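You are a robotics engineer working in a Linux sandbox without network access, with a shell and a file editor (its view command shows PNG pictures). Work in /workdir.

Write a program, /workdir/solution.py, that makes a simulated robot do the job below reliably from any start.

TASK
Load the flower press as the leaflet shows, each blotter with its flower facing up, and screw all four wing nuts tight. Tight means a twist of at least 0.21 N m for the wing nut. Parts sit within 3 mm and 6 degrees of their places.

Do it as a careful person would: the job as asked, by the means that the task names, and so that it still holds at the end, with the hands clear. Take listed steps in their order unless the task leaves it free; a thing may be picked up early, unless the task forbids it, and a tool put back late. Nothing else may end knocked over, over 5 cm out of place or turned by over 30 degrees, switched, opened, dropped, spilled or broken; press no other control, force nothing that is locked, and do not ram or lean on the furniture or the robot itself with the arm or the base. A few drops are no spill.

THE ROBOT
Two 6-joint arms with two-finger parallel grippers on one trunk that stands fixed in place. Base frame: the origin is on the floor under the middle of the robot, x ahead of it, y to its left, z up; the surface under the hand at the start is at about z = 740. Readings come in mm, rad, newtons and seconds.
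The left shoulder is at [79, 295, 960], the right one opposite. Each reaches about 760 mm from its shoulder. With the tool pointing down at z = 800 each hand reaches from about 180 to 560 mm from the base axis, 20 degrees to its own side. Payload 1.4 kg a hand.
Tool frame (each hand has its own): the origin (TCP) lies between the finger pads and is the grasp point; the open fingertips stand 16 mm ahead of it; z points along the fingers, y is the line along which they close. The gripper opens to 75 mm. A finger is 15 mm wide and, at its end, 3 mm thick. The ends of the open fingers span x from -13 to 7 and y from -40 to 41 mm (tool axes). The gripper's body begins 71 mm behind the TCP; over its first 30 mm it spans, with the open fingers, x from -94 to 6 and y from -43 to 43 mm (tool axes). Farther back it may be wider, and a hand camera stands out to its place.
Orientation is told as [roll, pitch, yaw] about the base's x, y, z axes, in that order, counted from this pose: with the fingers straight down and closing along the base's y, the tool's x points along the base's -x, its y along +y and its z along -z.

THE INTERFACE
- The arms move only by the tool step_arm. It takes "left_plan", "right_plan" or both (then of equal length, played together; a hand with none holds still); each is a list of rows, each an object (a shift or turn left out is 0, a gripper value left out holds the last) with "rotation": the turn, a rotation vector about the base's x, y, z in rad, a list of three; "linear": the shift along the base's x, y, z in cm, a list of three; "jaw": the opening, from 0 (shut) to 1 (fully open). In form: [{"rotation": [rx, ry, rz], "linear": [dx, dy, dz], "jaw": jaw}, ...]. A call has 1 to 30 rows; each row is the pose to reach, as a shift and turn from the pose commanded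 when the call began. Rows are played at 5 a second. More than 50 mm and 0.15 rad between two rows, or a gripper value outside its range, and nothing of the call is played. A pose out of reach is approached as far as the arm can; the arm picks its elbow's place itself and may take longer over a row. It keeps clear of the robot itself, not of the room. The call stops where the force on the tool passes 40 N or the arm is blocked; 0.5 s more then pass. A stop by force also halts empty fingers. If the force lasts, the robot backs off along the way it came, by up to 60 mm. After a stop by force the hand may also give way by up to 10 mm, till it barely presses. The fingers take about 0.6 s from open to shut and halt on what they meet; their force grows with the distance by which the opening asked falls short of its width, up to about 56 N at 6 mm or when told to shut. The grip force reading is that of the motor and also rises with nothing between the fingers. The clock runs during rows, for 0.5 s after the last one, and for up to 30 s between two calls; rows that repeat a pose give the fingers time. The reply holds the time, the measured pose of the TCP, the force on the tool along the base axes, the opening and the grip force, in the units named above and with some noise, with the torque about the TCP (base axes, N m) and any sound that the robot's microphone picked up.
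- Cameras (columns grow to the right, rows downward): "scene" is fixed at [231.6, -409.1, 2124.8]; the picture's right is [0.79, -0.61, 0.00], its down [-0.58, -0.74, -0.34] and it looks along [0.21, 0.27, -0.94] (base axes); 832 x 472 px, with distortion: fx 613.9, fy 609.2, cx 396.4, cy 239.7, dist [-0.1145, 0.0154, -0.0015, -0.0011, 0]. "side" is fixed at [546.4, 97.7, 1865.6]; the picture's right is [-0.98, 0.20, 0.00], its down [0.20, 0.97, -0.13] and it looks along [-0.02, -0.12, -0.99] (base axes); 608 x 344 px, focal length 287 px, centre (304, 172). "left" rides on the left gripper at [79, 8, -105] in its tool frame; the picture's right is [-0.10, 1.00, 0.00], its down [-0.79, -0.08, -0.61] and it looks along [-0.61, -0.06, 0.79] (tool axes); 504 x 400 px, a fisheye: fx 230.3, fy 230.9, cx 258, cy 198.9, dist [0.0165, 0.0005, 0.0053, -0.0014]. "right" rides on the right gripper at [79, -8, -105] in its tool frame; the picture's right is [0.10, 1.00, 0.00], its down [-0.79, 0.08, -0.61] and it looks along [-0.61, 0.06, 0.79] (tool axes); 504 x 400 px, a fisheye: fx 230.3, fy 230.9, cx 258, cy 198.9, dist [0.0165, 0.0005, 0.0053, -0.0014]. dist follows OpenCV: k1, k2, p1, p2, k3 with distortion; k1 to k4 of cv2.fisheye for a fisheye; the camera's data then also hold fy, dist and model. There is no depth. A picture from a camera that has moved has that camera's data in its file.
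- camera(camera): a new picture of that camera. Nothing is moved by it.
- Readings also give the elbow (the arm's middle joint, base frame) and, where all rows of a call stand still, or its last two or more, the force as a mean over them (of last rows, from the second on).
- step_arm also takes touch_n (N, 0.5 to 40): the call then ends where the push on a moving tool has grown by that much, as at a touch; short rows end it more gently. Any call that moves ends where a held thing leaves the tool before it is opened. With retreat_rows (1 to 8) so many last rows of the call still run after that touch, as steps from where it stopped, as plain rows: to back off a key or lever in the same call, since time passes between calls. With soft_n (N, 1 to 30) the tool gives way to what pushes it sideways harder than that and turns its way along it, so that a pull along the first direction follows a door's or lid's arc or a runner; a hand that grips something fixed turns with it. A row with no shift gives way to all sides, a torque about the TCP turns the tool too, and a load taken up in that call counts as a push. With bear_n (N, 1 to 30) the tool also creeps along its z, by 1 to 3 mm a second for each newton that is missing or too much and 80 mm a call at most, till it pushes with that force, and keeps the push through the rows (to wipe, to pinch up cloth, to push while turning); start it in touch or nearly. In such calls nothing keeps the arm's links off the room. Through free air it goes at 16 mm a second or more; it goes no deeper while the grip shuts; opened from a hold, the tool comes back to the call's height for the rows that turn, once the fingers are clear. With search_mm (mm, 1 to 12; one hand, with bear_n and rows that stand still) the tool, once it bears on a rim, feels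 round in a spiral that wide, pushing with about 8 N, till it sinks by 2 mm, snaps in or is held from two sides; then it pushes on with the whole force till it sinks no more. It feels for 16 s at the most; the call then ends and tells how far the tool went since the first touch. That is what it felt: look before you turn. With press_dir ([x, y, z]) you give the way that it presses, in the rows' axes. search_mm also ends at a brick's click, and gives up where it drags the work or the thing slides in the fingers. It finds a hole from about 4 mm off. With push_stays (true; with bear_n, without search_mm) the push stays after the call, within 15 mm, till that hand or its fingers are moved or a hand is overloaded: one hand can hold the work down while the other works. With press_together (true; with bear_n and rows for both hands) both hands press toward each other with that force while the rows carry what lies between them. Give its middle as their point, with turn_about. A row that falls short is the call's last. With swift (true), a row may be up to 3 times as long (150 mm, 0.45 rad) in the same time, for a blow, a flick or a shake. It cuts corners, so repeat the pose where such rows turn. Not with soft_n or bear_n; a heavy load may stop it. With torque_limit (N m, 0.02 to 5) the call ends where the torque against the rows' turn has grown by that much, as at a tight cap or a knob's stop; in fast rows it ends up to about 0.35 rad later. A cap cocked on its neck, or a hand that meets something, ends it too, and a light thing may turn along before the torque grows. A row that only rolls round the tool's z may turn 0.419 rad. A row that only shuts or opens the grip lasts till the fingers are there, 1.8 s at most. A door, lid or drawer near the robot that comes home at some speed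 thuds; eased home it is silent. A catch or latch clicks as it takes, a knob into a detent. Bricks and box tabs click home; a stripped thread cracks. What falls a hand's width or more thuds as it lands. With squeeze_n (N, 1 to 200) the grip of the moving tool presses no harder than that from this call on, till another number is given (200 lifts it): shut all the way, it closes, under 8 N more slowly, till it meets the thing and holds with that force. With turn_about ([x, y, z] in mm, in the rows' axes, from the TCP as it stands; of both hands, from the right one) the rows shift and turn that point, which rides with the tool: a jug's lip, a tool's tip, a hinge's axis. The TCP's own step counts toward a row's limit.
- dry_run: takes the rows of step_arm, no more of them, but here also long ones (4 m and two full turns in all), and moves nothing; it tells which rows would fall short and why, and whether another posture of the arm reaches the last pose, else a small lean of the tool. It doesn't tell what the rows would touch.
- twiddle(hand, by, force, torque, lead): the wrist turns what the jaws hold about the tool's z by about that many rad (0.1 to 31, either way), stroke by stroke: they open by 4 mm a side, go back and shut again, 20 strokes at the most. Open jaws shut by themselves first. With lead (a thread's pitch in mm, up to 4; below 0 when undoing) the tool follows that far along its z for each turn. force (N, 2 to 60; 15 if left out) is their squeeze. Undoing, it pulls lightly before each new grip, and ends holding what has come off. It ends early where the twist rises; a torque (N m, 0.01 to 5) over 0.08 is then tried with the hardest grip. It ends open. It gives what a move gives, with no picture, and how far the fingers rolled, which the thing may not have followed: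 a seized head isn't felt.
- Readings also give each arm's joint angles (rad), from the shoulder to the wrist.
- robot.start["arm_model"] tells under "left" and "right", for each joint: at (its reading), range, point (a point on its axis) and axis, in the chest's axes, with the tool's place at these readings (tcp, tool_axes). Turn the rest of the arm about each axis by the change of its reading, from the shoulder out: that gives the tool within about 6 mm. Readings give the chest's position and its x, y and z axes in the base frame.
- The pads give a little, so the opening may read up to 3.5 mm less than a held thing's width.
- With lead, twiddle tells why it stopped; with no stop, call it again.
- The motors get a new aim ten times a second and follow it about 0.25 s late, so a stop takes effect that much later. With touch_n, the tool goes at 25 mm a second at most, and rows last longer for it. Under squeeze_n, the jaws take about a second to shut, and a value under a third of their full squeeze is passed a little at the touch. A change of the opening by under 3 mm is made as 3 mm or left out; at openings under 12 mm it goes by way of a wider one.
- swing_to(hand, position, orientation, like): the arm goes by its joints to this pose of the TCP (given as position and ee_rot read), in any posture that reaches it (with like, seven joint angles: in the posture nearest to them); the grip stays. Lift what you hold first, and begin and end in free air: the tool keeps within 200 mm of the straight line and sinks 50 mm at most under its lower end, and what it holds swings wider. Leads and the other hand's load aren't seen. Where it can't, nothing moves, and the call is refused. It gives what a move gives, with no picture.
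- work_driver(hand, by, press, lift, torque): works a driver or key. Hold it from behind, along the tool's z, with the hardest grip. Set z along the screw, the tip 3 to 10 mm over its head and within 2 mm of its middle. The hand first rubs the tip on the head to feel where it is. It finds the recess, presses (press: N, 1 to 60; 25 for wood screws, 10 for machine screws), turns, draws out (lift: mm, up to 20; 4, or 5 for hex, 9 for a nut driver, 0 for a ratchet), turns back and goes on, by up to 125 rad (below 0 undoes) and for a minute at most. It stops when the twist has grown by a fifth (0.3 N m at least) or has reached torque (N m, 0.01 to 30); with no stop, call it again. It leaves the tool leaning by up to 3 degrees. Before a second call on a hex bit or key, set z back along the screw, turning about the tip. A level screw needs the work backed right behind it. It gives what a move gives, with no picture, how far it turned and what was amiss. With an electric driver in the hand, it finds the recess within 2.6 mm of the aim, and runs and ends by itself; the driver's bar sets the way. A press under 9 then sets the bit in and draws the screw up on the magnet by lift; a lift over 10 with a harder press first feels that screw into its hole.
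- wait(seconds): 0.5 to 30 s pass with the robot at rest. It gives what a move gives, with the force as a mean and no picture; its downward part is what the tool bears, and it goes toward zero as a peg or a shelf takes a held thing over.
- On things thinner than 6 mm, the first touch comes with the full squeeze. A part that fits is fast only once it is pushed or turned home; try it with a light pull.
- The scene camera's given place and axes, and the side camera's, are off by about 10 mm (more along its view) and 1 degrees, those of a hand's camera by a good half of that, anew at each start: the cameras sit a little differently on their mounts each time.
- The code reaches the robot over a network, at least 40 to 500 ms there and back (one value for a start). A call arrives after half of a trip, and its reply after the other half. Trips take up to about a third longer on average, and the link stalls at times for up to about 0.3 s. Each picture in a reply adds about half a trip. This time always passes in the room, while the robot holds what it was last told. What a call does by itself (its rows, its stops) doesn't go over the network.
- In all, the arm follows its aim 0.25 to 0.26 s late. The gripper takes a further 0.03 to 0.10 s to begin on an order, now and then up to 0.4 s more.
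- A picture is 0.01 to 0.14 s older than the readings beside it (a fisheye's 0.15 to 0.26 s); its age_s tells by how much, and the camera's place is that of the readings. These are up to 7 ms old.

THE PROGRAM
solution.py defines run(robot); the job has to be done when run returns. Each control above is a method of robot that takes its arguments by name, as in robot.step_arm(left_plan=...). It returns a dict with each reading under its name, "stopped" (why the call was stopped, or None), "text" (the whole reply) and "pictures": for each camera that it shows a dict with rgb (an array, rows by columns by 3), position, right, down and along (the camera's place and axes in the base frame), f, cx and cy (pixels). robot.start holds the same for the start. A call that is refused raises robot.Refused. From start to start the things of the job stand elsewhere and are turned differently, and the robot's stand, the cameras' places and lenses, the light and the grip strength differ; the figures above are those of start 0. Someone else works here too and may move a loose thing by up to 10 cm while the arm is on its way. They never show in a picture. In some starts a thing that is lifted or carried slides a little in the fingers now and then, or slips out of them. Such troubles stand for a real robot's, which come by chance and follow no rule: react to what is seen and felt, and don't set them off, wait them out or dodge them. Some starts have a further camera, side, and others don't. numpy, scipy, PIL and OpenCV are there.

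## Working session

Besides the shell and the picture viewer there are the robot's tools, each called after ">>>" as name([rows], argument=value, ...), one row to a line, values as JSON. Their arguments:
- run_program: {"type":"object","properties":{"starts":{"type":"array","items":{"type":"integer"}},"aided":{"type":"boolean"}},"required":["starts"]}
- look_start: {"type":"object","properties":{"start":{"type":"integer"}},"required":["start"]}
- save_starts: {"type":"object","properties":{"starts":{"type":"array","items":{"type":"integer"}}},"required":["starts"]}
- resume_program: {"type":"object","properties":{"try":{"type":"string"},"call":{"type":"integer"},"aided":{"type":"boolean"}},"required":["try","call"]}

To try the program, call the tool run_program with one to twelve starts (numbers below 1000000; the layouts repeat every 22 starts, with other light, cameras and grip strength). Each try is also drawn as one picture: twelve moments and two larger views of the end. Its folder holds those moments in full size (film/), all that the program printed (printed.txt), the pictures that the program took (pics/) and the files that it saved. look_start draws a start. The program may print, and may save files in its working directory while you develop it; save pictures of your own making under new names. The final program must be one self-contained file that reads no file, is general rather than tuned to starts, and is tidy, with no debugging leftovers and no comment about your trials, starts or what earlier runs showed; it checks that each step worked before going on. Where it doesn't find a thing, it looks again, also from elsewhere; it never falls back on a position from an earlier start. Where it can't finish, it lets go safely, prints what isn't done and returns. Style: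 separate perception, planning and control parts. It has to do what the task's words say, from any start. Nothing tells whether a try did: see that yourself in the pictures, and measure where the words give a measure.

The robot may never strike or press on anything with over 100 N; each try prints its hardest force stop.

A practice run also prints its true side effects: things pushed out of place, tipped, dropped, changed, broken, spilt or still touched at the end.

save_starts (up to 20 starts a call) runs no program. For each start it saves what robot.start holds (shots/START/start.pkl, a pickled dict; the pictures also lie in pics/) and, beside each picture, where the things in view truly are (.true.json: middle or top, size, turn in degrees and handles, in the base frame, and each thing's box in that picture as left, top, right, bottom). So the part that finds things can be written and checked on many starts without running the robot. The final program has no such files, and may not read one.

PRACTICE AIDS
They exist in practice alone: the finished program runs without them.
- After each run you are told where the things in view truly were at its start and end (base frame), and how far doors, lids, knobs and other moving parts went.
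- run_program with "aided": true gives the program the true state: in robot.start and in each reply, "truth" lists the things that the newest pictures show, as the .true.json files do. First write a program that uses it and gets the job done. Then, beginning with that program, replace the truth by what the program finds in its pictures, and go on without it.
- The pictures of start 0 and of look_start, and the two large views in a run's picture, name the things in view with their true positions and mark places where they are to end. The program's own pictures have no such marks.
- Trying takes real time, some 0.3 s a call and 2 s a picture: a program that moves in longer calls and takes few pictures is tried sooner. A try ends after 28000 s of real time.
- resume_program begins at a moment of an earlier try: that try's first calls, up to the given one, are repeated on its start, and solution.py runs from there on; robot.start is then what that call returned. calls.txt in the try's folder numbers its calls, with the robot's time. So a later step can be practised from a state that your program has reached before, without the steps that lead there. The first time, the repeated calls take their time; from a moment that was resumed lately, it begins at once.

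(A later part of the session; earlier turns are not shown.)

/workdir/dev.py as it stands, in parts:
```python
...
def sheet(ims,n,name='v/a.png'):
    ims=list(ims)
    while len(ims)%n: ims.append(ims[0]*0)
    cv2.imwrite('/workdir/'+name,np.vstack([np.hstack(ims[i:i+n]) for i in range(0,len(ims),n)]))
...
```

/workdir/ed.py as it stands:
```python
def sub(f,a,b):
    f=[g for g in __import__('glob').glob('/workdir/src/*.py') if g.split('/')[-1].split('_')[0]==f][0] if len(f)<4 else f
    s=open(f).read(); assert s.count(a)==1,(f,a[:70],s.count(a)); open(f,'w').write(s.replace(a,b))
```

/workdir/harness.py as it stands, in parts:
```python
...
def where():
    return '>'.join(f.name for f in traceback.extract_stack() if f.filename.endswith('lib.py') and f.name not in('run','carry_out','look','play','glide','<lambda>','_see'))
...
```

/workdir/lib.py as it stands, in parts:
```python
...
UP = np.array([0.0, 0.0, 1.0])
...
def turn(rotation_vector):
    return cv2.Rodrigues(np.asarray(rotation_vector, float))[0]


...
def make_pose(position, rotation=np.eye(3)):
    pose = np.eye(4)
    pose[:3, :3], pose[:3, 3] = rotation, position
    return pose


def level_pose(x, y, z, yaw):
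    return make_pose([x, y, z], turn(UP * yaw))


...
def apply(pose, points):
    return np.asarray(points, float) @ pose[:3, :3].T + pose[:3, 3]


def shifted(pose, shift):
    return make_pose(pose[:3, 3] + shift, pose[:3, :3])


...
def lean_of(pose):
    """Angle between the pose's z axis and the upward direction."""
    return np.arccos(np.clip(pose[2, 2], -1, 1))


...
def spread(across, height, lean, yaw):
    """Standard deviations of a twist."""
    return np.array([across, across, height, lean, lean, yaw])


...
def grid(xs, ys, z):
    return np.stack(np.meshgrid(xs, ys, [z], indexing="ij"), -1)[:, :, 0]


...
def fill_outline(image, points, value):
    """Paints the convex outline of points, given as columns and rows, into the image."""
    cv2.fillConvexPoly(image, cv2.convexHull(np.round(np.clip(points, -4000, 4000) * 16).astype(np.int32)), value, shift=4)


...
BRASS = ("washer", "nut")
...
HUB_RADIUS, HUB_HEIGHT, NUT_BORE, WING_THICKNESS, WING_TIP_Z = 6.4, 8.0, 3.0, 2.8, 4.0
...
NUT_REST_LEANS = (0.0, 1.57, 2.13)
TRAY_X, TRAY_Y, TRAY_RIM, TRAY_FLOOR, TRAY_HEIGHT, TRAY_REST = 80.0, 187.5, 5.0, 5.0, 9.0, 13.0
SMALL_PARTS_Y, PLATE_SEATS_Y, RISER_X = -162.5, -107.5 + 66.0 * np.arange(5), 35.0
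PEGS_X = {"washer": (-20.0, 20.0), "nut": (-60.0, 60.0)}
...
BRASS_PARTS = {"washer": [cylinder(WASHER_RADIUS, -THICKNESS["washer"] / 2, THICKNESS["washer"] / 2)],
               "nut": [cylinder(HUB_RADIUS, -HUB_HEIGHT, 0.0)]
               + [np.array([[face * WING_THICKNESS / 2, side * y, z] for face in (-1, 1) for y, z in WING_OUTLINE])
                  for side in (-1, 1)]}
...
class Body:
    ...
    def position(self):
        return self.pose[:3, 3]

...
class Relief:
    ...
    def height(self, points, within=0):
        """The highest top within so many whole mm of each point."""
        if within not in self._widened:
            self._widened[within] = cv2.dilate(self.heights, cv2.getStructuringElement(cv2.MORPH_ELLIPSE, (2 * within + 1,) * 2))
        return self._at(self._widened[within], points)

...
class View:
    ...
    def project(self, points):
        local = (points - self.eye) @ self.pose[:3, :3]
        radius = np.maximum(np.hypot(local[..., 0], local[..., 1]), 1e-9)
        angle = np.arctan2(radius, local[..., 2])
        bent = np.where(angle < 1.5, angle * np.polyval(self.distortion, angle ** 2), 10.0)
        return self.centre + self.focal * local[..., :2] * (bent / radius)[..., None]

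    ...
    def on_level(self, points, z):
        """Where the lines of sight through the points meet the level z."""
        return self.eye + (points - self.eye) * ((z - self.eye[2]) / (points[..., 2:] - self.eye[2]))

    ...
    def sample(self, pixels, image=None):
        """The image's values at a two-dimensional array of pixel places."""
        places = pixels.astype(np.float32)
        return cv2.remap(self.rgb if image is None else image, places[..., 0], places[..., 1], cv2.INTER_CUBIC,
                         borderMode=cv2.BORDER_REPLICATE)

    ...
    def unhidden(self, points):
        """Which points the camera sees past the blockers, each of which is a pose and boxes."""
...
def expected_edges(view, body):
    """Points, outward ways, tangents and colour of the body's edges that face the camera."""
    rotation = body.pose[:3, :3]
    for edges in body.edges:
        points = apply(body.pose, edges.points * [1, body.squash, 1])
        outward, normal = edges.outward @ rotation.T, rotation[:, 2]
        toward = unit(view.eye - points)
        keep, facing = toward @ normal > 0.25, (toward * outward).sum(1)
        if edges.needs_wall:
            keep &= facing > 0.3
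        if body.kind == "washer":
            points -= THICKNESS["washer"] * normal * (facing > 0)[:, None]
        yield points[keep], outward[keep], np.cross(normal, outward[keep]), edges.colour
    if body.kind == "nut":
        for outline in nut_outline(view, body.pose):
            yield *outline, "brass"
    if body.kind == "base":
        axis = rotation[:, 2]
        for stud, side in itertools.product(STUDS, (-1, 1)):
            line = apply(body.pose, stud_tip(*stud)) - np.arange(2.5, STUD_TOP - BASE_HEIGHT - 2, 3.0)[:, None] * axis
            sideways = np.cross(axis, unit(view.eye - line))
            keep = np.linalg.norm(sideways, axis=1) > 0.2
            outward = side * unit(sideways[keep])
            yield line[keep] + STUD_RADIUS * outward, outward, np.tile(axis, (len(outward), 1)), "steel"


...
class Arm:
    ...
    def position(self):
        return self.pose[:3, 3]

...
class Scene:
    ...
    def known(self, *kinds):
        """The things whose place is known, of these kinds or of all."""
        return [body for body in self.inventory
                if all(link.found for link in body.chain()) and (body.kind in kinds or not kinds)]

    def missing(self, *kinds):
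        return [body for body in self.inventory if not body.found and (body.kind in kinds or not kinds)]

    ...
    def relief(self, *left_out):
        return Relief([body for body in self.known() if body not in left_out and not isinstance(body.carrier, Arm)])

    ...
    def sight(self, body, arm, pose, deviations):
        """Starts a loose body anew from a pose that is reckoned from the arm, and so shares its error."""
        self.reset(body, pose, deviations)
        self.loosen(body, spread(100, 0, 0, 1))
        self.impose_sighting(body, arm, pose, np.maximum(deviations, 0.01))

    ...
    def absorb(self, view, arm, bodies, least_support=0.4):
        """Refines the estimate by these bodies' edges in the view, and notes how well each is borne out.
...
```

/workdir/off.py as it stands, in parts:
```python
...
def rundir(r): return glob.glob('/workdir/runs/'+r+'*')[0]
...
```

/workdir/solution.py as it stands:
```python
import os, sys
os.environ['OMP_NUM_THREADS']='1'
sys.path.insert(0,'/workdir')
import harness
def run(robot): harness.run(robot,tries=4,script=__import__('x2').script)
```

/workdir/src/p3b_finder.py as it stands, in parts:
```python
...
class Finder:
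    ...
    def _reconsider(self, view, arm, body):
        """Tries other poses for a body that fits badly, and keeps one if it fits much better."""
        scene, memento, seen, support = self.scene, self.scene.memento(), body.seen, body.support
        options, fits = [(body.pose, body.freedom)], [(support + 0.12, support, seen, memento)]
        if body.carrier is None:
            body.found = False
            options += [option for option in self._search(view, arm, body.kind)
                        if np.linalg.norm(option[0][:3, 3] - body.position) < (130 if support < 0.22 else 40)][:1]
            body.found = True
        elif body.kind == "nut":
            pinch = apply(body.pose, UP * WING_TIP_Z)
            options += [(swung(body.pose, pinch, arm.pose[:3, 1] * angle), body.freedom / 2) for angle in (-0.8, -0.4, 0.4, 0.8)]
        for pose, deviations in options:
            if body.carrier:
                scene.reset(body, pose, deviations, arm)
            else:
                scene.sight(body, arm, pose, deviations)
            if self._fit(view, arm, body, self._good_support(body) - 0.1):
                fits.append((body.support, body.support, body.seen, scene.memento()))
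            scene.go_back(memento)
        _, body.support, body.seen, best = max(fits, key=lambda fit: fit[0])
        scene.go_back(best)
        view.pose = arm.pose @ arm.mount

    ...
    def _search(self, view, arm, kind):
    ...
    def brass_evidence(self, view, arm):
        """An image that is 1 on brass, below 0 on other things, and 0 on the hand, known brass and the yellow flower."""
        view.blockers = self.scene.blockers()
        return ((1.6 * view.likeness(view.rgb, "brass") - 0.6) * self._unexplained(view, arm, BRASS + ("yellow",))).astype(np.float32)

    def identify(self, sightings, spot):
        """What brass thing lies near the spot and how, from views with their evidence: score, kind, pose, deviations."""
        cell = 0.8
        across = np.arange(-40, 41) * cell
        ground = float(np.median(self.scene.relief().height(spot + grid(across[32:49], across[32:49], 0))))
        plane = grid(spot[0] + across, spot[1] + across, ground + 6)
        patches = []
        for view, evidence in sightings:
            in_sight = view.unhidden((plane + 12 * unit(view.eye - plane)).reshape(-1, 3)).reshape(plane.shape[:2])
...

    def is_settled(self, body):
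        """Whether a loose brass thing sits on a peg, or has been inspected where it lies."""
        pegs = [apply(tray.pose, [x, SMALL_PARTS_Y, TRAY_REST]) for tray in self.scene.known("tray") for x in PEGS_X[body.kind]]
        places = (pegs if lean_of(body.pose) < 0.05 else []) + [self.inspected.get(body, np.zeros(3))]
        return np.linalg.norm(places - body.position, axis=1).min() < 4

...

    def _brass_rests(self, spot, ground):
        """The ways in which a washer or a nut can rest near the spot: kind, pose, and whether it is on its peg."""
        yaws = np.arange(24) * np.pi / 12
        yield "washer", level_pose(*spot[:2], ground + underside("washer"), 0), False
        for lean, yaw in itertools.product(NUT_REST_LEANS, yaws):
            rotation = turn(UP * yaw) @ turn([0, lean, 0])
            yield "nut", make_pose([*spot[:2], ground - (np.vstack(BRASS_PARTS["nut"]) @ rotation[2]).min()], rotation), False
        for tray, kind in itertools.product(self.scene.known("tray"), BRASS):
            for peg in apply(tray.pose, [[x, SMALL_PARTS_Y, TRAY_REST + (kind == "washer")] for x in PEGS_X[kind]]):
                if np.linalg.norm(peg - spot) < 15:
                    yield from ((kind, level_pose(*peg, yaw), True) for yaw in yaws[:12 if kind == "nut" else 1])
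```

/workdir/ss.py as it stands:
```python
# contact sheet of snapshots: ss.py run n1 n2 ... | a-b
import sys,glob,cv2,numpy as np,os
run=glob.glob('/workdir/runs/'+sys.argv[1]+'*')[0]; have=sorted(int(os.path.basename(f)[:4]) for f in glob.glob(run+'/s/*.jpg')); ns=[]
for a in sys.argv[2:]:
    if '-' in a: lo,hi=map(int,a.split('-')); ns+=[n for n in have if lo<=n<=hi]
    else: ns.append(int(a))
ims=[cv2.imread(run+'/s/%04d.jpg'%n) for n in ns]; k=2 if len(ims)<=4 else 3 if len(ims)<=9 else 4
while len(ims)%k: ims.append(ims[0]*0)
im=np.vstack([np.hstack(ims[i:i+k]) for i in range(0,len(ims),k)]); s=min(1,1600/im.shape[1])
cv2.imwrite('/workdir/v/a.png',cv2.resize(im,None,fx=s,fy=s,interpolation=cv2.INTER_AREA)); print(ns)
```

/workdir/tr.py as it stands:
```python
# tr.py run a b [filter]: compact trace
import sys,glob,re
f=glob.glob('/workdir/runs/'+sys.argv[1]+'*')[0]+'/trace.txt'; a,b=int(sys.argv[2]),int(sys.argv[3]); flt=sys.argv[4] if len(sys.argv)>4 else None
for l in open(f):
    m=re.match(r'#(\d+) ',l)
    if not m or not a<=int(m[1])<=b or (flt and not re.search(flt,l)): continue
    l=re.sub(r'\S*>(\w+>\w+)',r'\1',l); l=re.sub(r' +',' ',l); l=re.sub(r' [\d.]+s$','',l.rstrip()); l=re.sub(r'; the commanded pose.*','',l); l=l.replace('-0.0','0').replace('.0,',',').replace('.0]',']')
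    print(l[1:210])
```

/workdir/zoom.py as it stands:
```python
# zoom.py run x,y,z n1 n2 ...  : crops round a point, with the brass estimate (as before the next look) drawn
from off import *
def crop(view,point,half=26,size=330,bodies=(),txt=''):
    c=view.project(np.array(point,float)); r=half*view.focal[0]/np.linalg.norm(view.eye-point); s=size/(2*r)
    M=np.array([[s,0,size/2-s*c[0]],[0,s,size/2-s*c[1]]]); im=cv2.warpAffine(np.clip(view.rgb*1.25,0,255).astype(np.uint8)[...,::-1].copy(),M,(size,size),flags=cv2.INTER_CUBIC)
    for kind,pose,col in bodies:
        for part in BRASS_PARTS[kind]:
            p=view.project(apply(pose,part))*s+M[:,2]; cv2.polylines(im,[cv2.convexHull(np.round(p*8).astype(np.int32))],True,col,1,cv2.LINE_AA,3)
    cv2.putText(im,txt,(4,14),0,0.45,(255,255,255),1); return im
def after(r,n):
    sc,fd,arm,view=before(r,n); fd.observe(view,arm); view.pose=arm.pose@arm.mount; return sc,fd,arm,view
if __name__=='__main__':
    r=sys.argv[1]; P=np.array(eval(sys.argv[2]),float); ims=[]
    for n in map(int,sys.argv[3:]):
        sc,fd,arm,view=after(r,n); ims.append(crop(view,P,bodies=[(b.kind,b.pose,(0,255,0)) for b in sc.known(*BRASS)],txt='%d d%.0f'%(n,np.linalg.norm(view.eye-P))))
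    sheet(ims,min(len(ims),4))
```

```bash
cd /workdir; python tr.py 026_start4 85 119 | grep -v desc | cut -c1-150; python ss.py 026_start4 85-117; python tr.py 026_start2 79 88 | cut -c1-130
```

```text
85 look l inspect>look_at | nut0.32 inn0.8/0.0 A84
85 PICK nut [543,113,752] lean93 L pitch0.12 along0 depth2.0 slack13 width31.0 padx3.5 head0.63
86 mv l 14 [549.1,113.4,830.3] w43.9 F [1,-1,-0] T0.00 travel>move
87 look l pick>check | inn5.2/0.7 A90
89 look l pick>check | inn1.1/0.2 A91
95 look l _set_aside>pick | inn4.9/8.4 A84NN
99 mv l 2 [547.9,113.5,767.9] w4.1 F [-2,2,0] T0.01 pick>set_opening
100 mv l 11 [546.6,113.6,783.3] w4.4 F [-0,1,-4] T02 _set_aside>pick
101 look l pick>_check_grip | nut0.38 | held [11.9,-5.5,13.7] inn15.2/2.3 a19A83Nnnnn
102 mv l 27 [503.7,92.1,907.7] w0.0 F [1,0,0] T0.00 travel>move !! stopped in row 11 (left hand): the held thing left the tool
103 mv l 3 [503.7,92.4,907.5] w0.0 F [0,0,0] T0.03 move>_find_command
103 SETBACK the left hand stopped in row 11 (left hand): the held thing left the tool travel>move
104 mv l 4 [503.7,92.4,907.5] w0.0 F [0,0,0] T0.00 _set_down>shift
105 mv l 11 [494.4,88.2,883.1] w74.8 F [1,-0,0] T0.02 travel>move
106 look l find>look_at +nut[511,96,753] | bas0.80 fel0.19 was0.08 nut0.41 nut0.50 inn59.8/2.6 a34a39a34TTfFfFbBwWwnNN
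107 mv l 19 [510.4,89.4,835.1] w74.8 F [4,-2,-0] T0.00 travel>move
108 look l inspect>look_at | bas0.87 fel0.04 fel0.06 was0.00 inn1.4/0.2 A70w
109 mv l 20 [511.6,98.3,834.1] w74.8 F [4,-2,0] T0.01 travel>move
110 look l inspect>look_at | bas0.76 nut0.27 was0.32 inn20.7/4.8 A71wW
111 mv l 13 [503.8,88.9,832.7] w74.8 F [3,-2,-1] T0.02 travel>move
112 look l inspect>look_at | bas0.83 nut0.42 inn3.1/2.7 A85
113 mv l 20 [573.2,177.5,826.1] w74.8 F [3,-1,0] T0.00 travel>move
114 look l inspect>look_at | fel0.08 fel0.05 inn1.3/0.1 A69
115 mv l 23 [577.6,210.7,830.6] w74.8 F [2,-1,1] T0.00 travel>move
116 look l inspect>look_at | bas0.88 boa0.28 inn1.1/0.1 A73b
117 mv l 15 [573,195.1,827.3] w74.8 F [2,-0,-1] T0.00 travel>move
118 look l inspect>look_at | fel0.09 nut0.33 inn3.0/0.1 A79f
118 PICK nut [587,199,745] lean121 L pitch0.00 along0 depth3.4 slack13 width29.3 padx0.0 head1.78
119 mv l 22 [584.3,199.2,814.5] w41.6 F [4,-1,-2] T0.00 travel>move
[85, 87, 89, 95, 101, 106, 108, 110, 112, 114, 116]
79 look r inspect>look_at | inn0.6/0.1 A84
79 PICK nut [629,82,747] lean90 L pitch0.60 along0 depth5.6 slack13 width31.0 padx3.5 head01
80 mv r 20 [314.9,-379.9,925.2] w74.5 F [2,-1,0] T0.00 travel>move
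81 mv l 26 [633.7,82.2,820.3] w43.9 F [3,-0,0] T03 travel>move
82 look l pick>check | inn1.1/0.8 A78B
83 mv l 7 [635.2,80.6,792.6] w43.9 F [0,-1,0] T04 pick>descend
83 desc l from 30 miss [0.3,-0.7,1.7,-0.1,0.1,-0.4] used [0,0,0] lag [-0.4,0.7,-1.8]
84 look l pick>check | boa0.44 inn0.7/0.9 A75b
85 mv l 8 [634.2,80.8,775.9] w43.9 F [0,-0,0] T02 settle>descend
85 desc l from 18 miss [-0.1,-0.2,1.2,-0.1,0,0.3] used [-0.4,0.7,-1.8] lag [-0.3,1,-3]
86 mv l 8 [634.3,81,760.7] w43.9 F [-0,0,-0] T04 settle>descend
86 desc l from 18 miss [0,0,3,-0.1,0,0.3] used [-0.4,0.9,-2.6] lag [-0.4,0.8,-5.6]
87 look l _set_aside>pick | boa0.44 inn0.4/0.7 A70b
88 mv l 2 [636,81.1,760.7] w30.9 F [1,-2,2] T03 pick>set_opening
```

View /workdir/v/a.png

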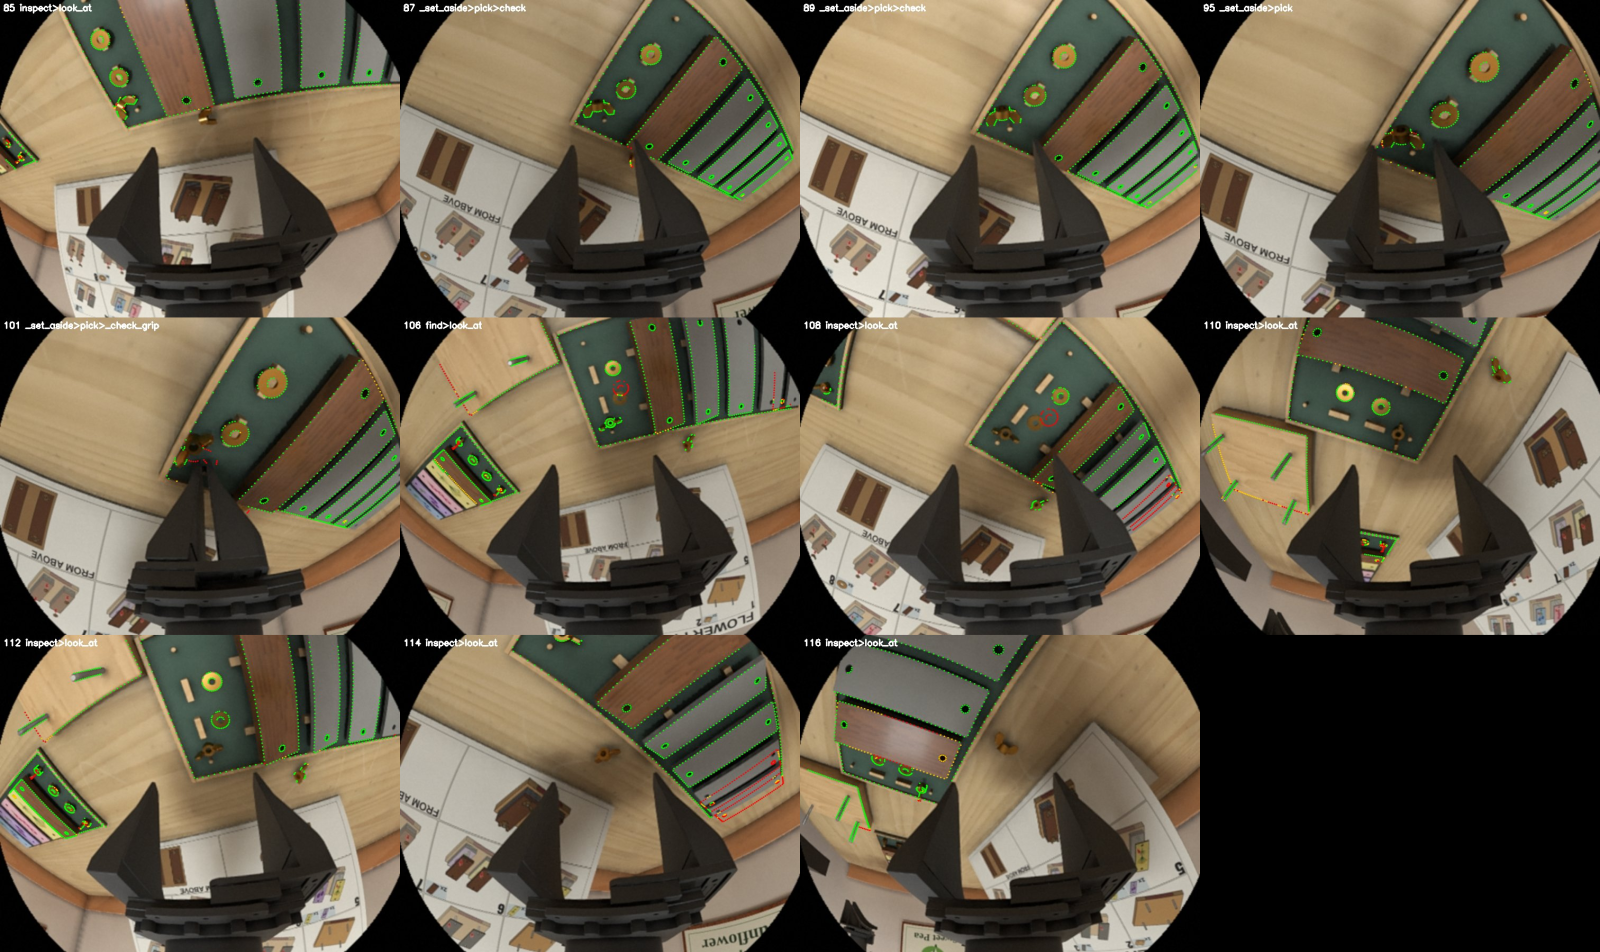

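```bash
cd /workdir; python - <<'E'
import os,re,glob
d='runs/026_start7'; st=[(int(m[1]),m[2],int(m[3])) for m in re.finditer(r'#(\d+) STEP (.*) t=(\d+)',open(d+'/trace.txt').read())]
ts=[os.path.getmtime(d+'/c/%04d.pkl'%n) for n,_,_ in st]
for (n,t,c),(n2,_,c2),a,b in zip(st,st[1:],ts,ts[1:]): print('%s:%d/%d'%(t.replace('put the ','').replace(' the ',' '),b-a,c2-c),end='; ')
E
python -c "
import cv2
im=cv2.imread('/workdir/runs/026_start7/film/07_970s.png'); print(im.shape)"; cat ed.py; cat build.py
```

```text
right nuts:38/36; left felt on:63/51; right felt on:51/41; left pink on:80/68; right blue on:62/50; left felt on:86/66; right felt on:57/45; left yellow on:56/47; right purple on:56/43; left board on:121/101; right board on:54/45; far left washer on:67/50; near left washer on:66/45; far right washer on:54/41; near right washer on:73/48; far left nut on:56/45; run far left nut down:449/150; near left nut on:55/42; run near left nut down:473/155; far right nut on:61/42; run far right nut down:453/155; near right nut on:59/43; run near right nut down:347/147; tighten far left nut:242/64; tighten near left nut:357/94; tighten far right nut:723/146; tighten near right nut:944/172; retighten far left nut:855/117; retighten near left nut:121/39; retighten far right nut:123/43; retighten near right nut:135/35; (400, 640, 3)
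def sub(f,a,b):
    f=[g for g in __import__('glob').glob('/workdir/src/*.py') if g.split('/')[-1].split('_')[0]==f][0] if len(f)<4 else f
    s=open(f).read(); assert s.count(a)==1,(f,a[:70],s.count(a)); open(f,'w').write(s.replace(a,b))
import glob,sys
def source(pattern='p*'): return ''.join(open(f).read() for f in sorted(glob.glob(f'/workdir/src/{pattern}.py')))
if __name__=='__main__':
    s=source()
    open('/workdir/lib.py','w').write(s)
    if len(sys.argv)>1:
        extra=''.join('\n\n'+open(f).read() for f in sys.argv[1:] if f!='final')
        open('/workdir/solution.py','w').write(s.rstrip()+'\n'+extra)
```

```bash
cd /workdir; cp -r src old/src_ctx6; cat > e2.py <<'E'
from ed import sub
# --- perception
sub('p2','''        keep, facing = toward @ normal > 0.25, (toward * outward).sum(1)
''','''        keep, facing = (toward @ normal > 0.25) & (normal[2] > 0.6), (toward * outward).sum(1)
''')
sub('p3b','''        if body.carrier is None:
            body.found = False
            options += [option for option in self._search(view, arm, body.kind)
                        if np.linalg.norm(option[0][:3, 3] - body.position) < (130 if support < 0.22 else 40)][:1]
            body.found = True
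        elif body.kind == "nut":
            pinch = apply(body.pose, UP * WING_TIP_Z)
''','''        if body.carrier is None and body.kind not in BRASS:
            body.found = False
            options += [option for option in self._search(view, arm, body.kind)
                        if np.linalg.norm(option[0][:3, 3] - body.position) < (130 if support < 0.22 else 40)][:1]
            body.found = True
        elif body.carrier and body.kind == "nut":
            pinch = apply(body.pose, UP * WING_TIP_Z)
''')
s=open('src/p3b_finder.py').read()
a=s.index('    def identify('); b=s.index('    def is_settled(')
s=s[:a]+'''    def identify(self, sightings, spot, thorough=False):
        """What brass thing lies near the spot and how, from views with their evidence: score, kind, pose, deviations."""
        cell = 0.8
        across = np.arange(-40, 41) * cell
        ground = float(np.percentile(self.scene.relief().height(spot + grid(across[33:48], across[33:48], 0)), 30))
        plane = grid(spot[0] + across, spot[1] + across, ground + 6)
        patches = []
        for view, evidence in sightings:
            patch = view.sample(view.project(plane), evidence)
            in_sight = view.unhidden(plane.reshape(-1, 3)).reshape(patch.shape)
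            patches.append(np.where(in_sight | (patch > 0), patch, 0.3 * patch))

        def overlap(kind, pose, slack):
            """The brass that the thing's outline explains at its best shift, that per area, and the shifted pose."""
            sums, area = 0, 0
            for (view, _), patch in zip(sightings, patches):
                stencil = np.zeros(patch.shape, np.float32)
                for part in BRASS_PARTS[kind]:
                    fill_outline(stencil, (view.on_level(apply(pose, part), ground + 6) - plane[0, 0])[:, 1::-1] / cell, 1.0)
                matches = cv2.matchTemplate(cv2.copyMakeBorder(patch, *[slack] * 4, cv2.BORDER_CONSTANT), stencil, cv2.TM_CCORR)
                sums, area = sums + 0.3 * matches + 0.7 * cv2.dilate(matches, np.ones((5, 5))), area + stencil.sum()
            shift = (np.array(np.unravel_index(sums.argmax(), sums.shape)) - slack) * cell
            return sums.max(), sums.max() / max(area, 1), shifted(pose, np.r_[shift, 0])

        results = []
        for kind, pose, likelihood in self._brass_rests(spot, ground, thorough):
            on_peg = likelihood > 1
            explained, share, pose = overlap(kind, pose, 5 if on_peg else 14)
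            deviations = spread(1.5, 0.1, 0.002, 0.15) if on_peg else spread(2, 1.0, 0.15, 0.15)
            deviations[5] *= kind == "nut"
            results.append((explained * likelihood, share, kind, pose, deviations))
        return max(results, key=lambda result: result[0])[1:]

    def adopt(self, sightings, arm, spot, body):
        """Enters the missing body as what these views, the last of them the arm's present one, show at the spot."""
        spot = self.identify(sightings, spot)[2][:3, 3]
        share, kind, pose, deviations = self.identify(sightings, spot, thorough=True)
        if share < 0.25 or kind != body.kind:
            return False
        self.scene.sight(body, arm, pose, deviations * 0.6)
        self.scene.absorb(sightings[-1][0], arm, [body], self.LEAST_SUPPORT)
        self.inspected[body] = body.position
        return True

'''+s[b:]
a=s.index('    def _brass_rests(')
s=s[:a]+'''    def _brass_rests(self, spot, ground, propped_too):
        """The ways in which a washer or a nut can rest near the spot: kind, pose and likelihood, which is over 1 on a peg."""
        yaws = np.arange(24) * np.pi / 12
        tilts = [("nut", lean, 0.0, 1.0) for lean in NUT_REST_LEANS] + [("washer", 0.0, 0.0, 1.0)]
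        if propped_too:
            tilts += [("nut", lean, roll, 0.93) for lean in (0.5, 1.0, 1.3, 1.57, 1.85, 2.13, 2.6) for roll in (-0.7, -0.35, 0, 0.35, 0.7)]
            tilts += [("washer", lean, 0.0, 0.93) for lean in (0.3, 0.6)]
        for (kind, lean, roll, likelihood), yaw in itertools.product(tilts, yaws):
            rotation = turn(UP * yaw) @ turn([0, lean, 0]) @ turn(UP * roll)
            yield kind, make_pose([*spot[:2], ground - (np.vstack(BRASS_PARTS[kind]) @ rotation[2]).min()], rotation), likelihood
        for tray, kind in itertools.product(self.scene.known("tray"), BRASS):
            for peg in apply(tray.pose, [[x, SMALL_PARTS_Y, TRAY_REST + (kind == "washer")] for x in PEGS_X[kind]]):
                if np.linalg.norm(peg - spot) < 15:
                    yield from ((kind, level_pose(*peg, yaw), 1.1) for yaw in yaws[:12 if kind == "nut" else 1])


'''
open('src/p3b_finder.py','w').write(s)
E
python e2.py; python build.py; cat > k5.py <<'E'
# all inspections of a run, redone offline
from zoom import *
import re
ims=[]
for r in sys.argv[1].split(','):
    L=[l for l in open(rundir(r)+'/trace.txt') if ' look ' in l]; groups=[]; cur=[]
    for l in L:
        if 'inspect>look_at' in l: cur.append(int(l.split()[0][1:]))
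        else: cur=[]
        if len(cur)==3: groups.append(cur); cur=[]
    for g in groups[:int(sys.argv[2])]:
        S=[]
        for n in g:
            sc,fd,arm,view=after(r,n); S.append((view,fd.brass_evidence(view,arm)))
        aim=arm.pose[:3,3]+arm.pose[:3,2]*85; b=min(sc.missing('nut'),key=lambda b:np.linalg.norm(b.position-aim),default=None)
        if b is None: continue
        spot=apply(b.pose,b.points.mean(0)); t=time.time(); ok=fd.adopt(S,arm,spot,b); sh=fd.identify(S,b.position,True)[0]
        print(r,g,ok,'%.2f'%sh,b.position.round(),'lean %.0f roll %.0f sup %.2f'%(np.degrees(lean_of(b.pose)),np.degrees(np.arcsin(b.pose[2,1])),b.support),'%.1fs'%(time.time()-t))
        for (v,_),n in zip(S,g): ims.append(crop(v,spot,half=24,size=170,bodies=[('nut',b.pose,(0,255,0))],txt=r[9:]+':%d'%n))
sheet(ims,9)
E
OMP_NUM_THREADS=1 python k5.py 026_start0,026_start2,026_start4,026_start11,026_start13 5
```

```text
026_start0 [56, 58, 60] True 0.70 [ 631. -126.  747.] lean 85 roll 23 sup 0.89 3.9s
026_start0 [77, 79, 81] True 0.28 [ 613. -119.  750.] lean 148 roll -9 sup 0.88 3.9s
026_start0 [102, 104, 106] True 0.40 [ 349. -134.  748.] lean 1 roll 0 sup 0.76 4.4s
026_start0 [108, 110, 112] True 0.29 [ 613. -119.  750.] lean 149 roll -10 sup 0.79 5.1s
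026_start0 [119, 121, 123] True 0.28 [ 613. -120.  750.] lean 148 roll -9 sup 0.85 5.0s
026_start2 [68, 70, 72] True 0.69 [629.  82. 746.] lean 91 roll 0 sup 0.75 5.1s
026_start2 [75, 77, 79] True 0.81 [ 617. -173.  746.] lean 93 roll -0 sup 0.85 5.2s
026_start2 [98, 100, 102] True 0.48 [355. 135. 745.] lean 123 roll -0 sup 0.94 5.2s
026_start2 [121, 123, 125] True 0.51 [360. 133. 745.] lean 123 roll -0 sup 0.89 5.0s
026_start2 [145, 147, 149] True 0.48 [360. 134. 745.] lean 123 roll -1 sup 0.88 5.1s
026_start4 [75, 77, 79] True 0.71 [542. 113. 751.] lean 92 roll -1 sup 0.81 5.1s
026_start4 [81, 83, 85] True 0.67 [584. 191. 747.] lean 89 roll 20 sup 0.70 4.5s
026_start4 [108, 110, 112] True 0.27 [510.  96. 753.] lean 2 roll -1 sup 0.85 4.6s
026_start4 [114, 116, 118] True 0.33 [587. 199. 745.] lean 122 roll -2 sup 0.89 4.1s
026_start4 [136, 138, 140] True 0.38 [338. 158. 745.] lean 123 roll -0 sup 0.94 3.9s
026_start11 [48, 50, 52] True 0.84 [519.  42. 746.] lean 93 roll 2 sup 0.89 4.3s
026_start11 [76, 78, 80] True 0.42 [294. -31. 748.] lean 1 roll 0 sup 0.69 4.6s
026_start11 [100, 102, 104] True 0.68 [520. 273. 751.] lean 88 roll 1 sup 0.82 5.0s
026_start11 [106, 108, 110] True 0.35 [349. 321. 745.] lean 124 roll 2 sup 0.90 5.0s
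026_start11 [112, 114, 116] False 0.24 [374.   5. 752.] lean 91 roll -16 sup 0.90 4.9s
026_start13 [61, 63, 65] True 0.66 [ 632. -278.  747.] lean 89 roll 21 sup 0.83 5.6s
026_start13 [67, 69, 71] True 0.65 [435. -22. 746.] lean 91 roll 2 sup 0.86 5.1s
```

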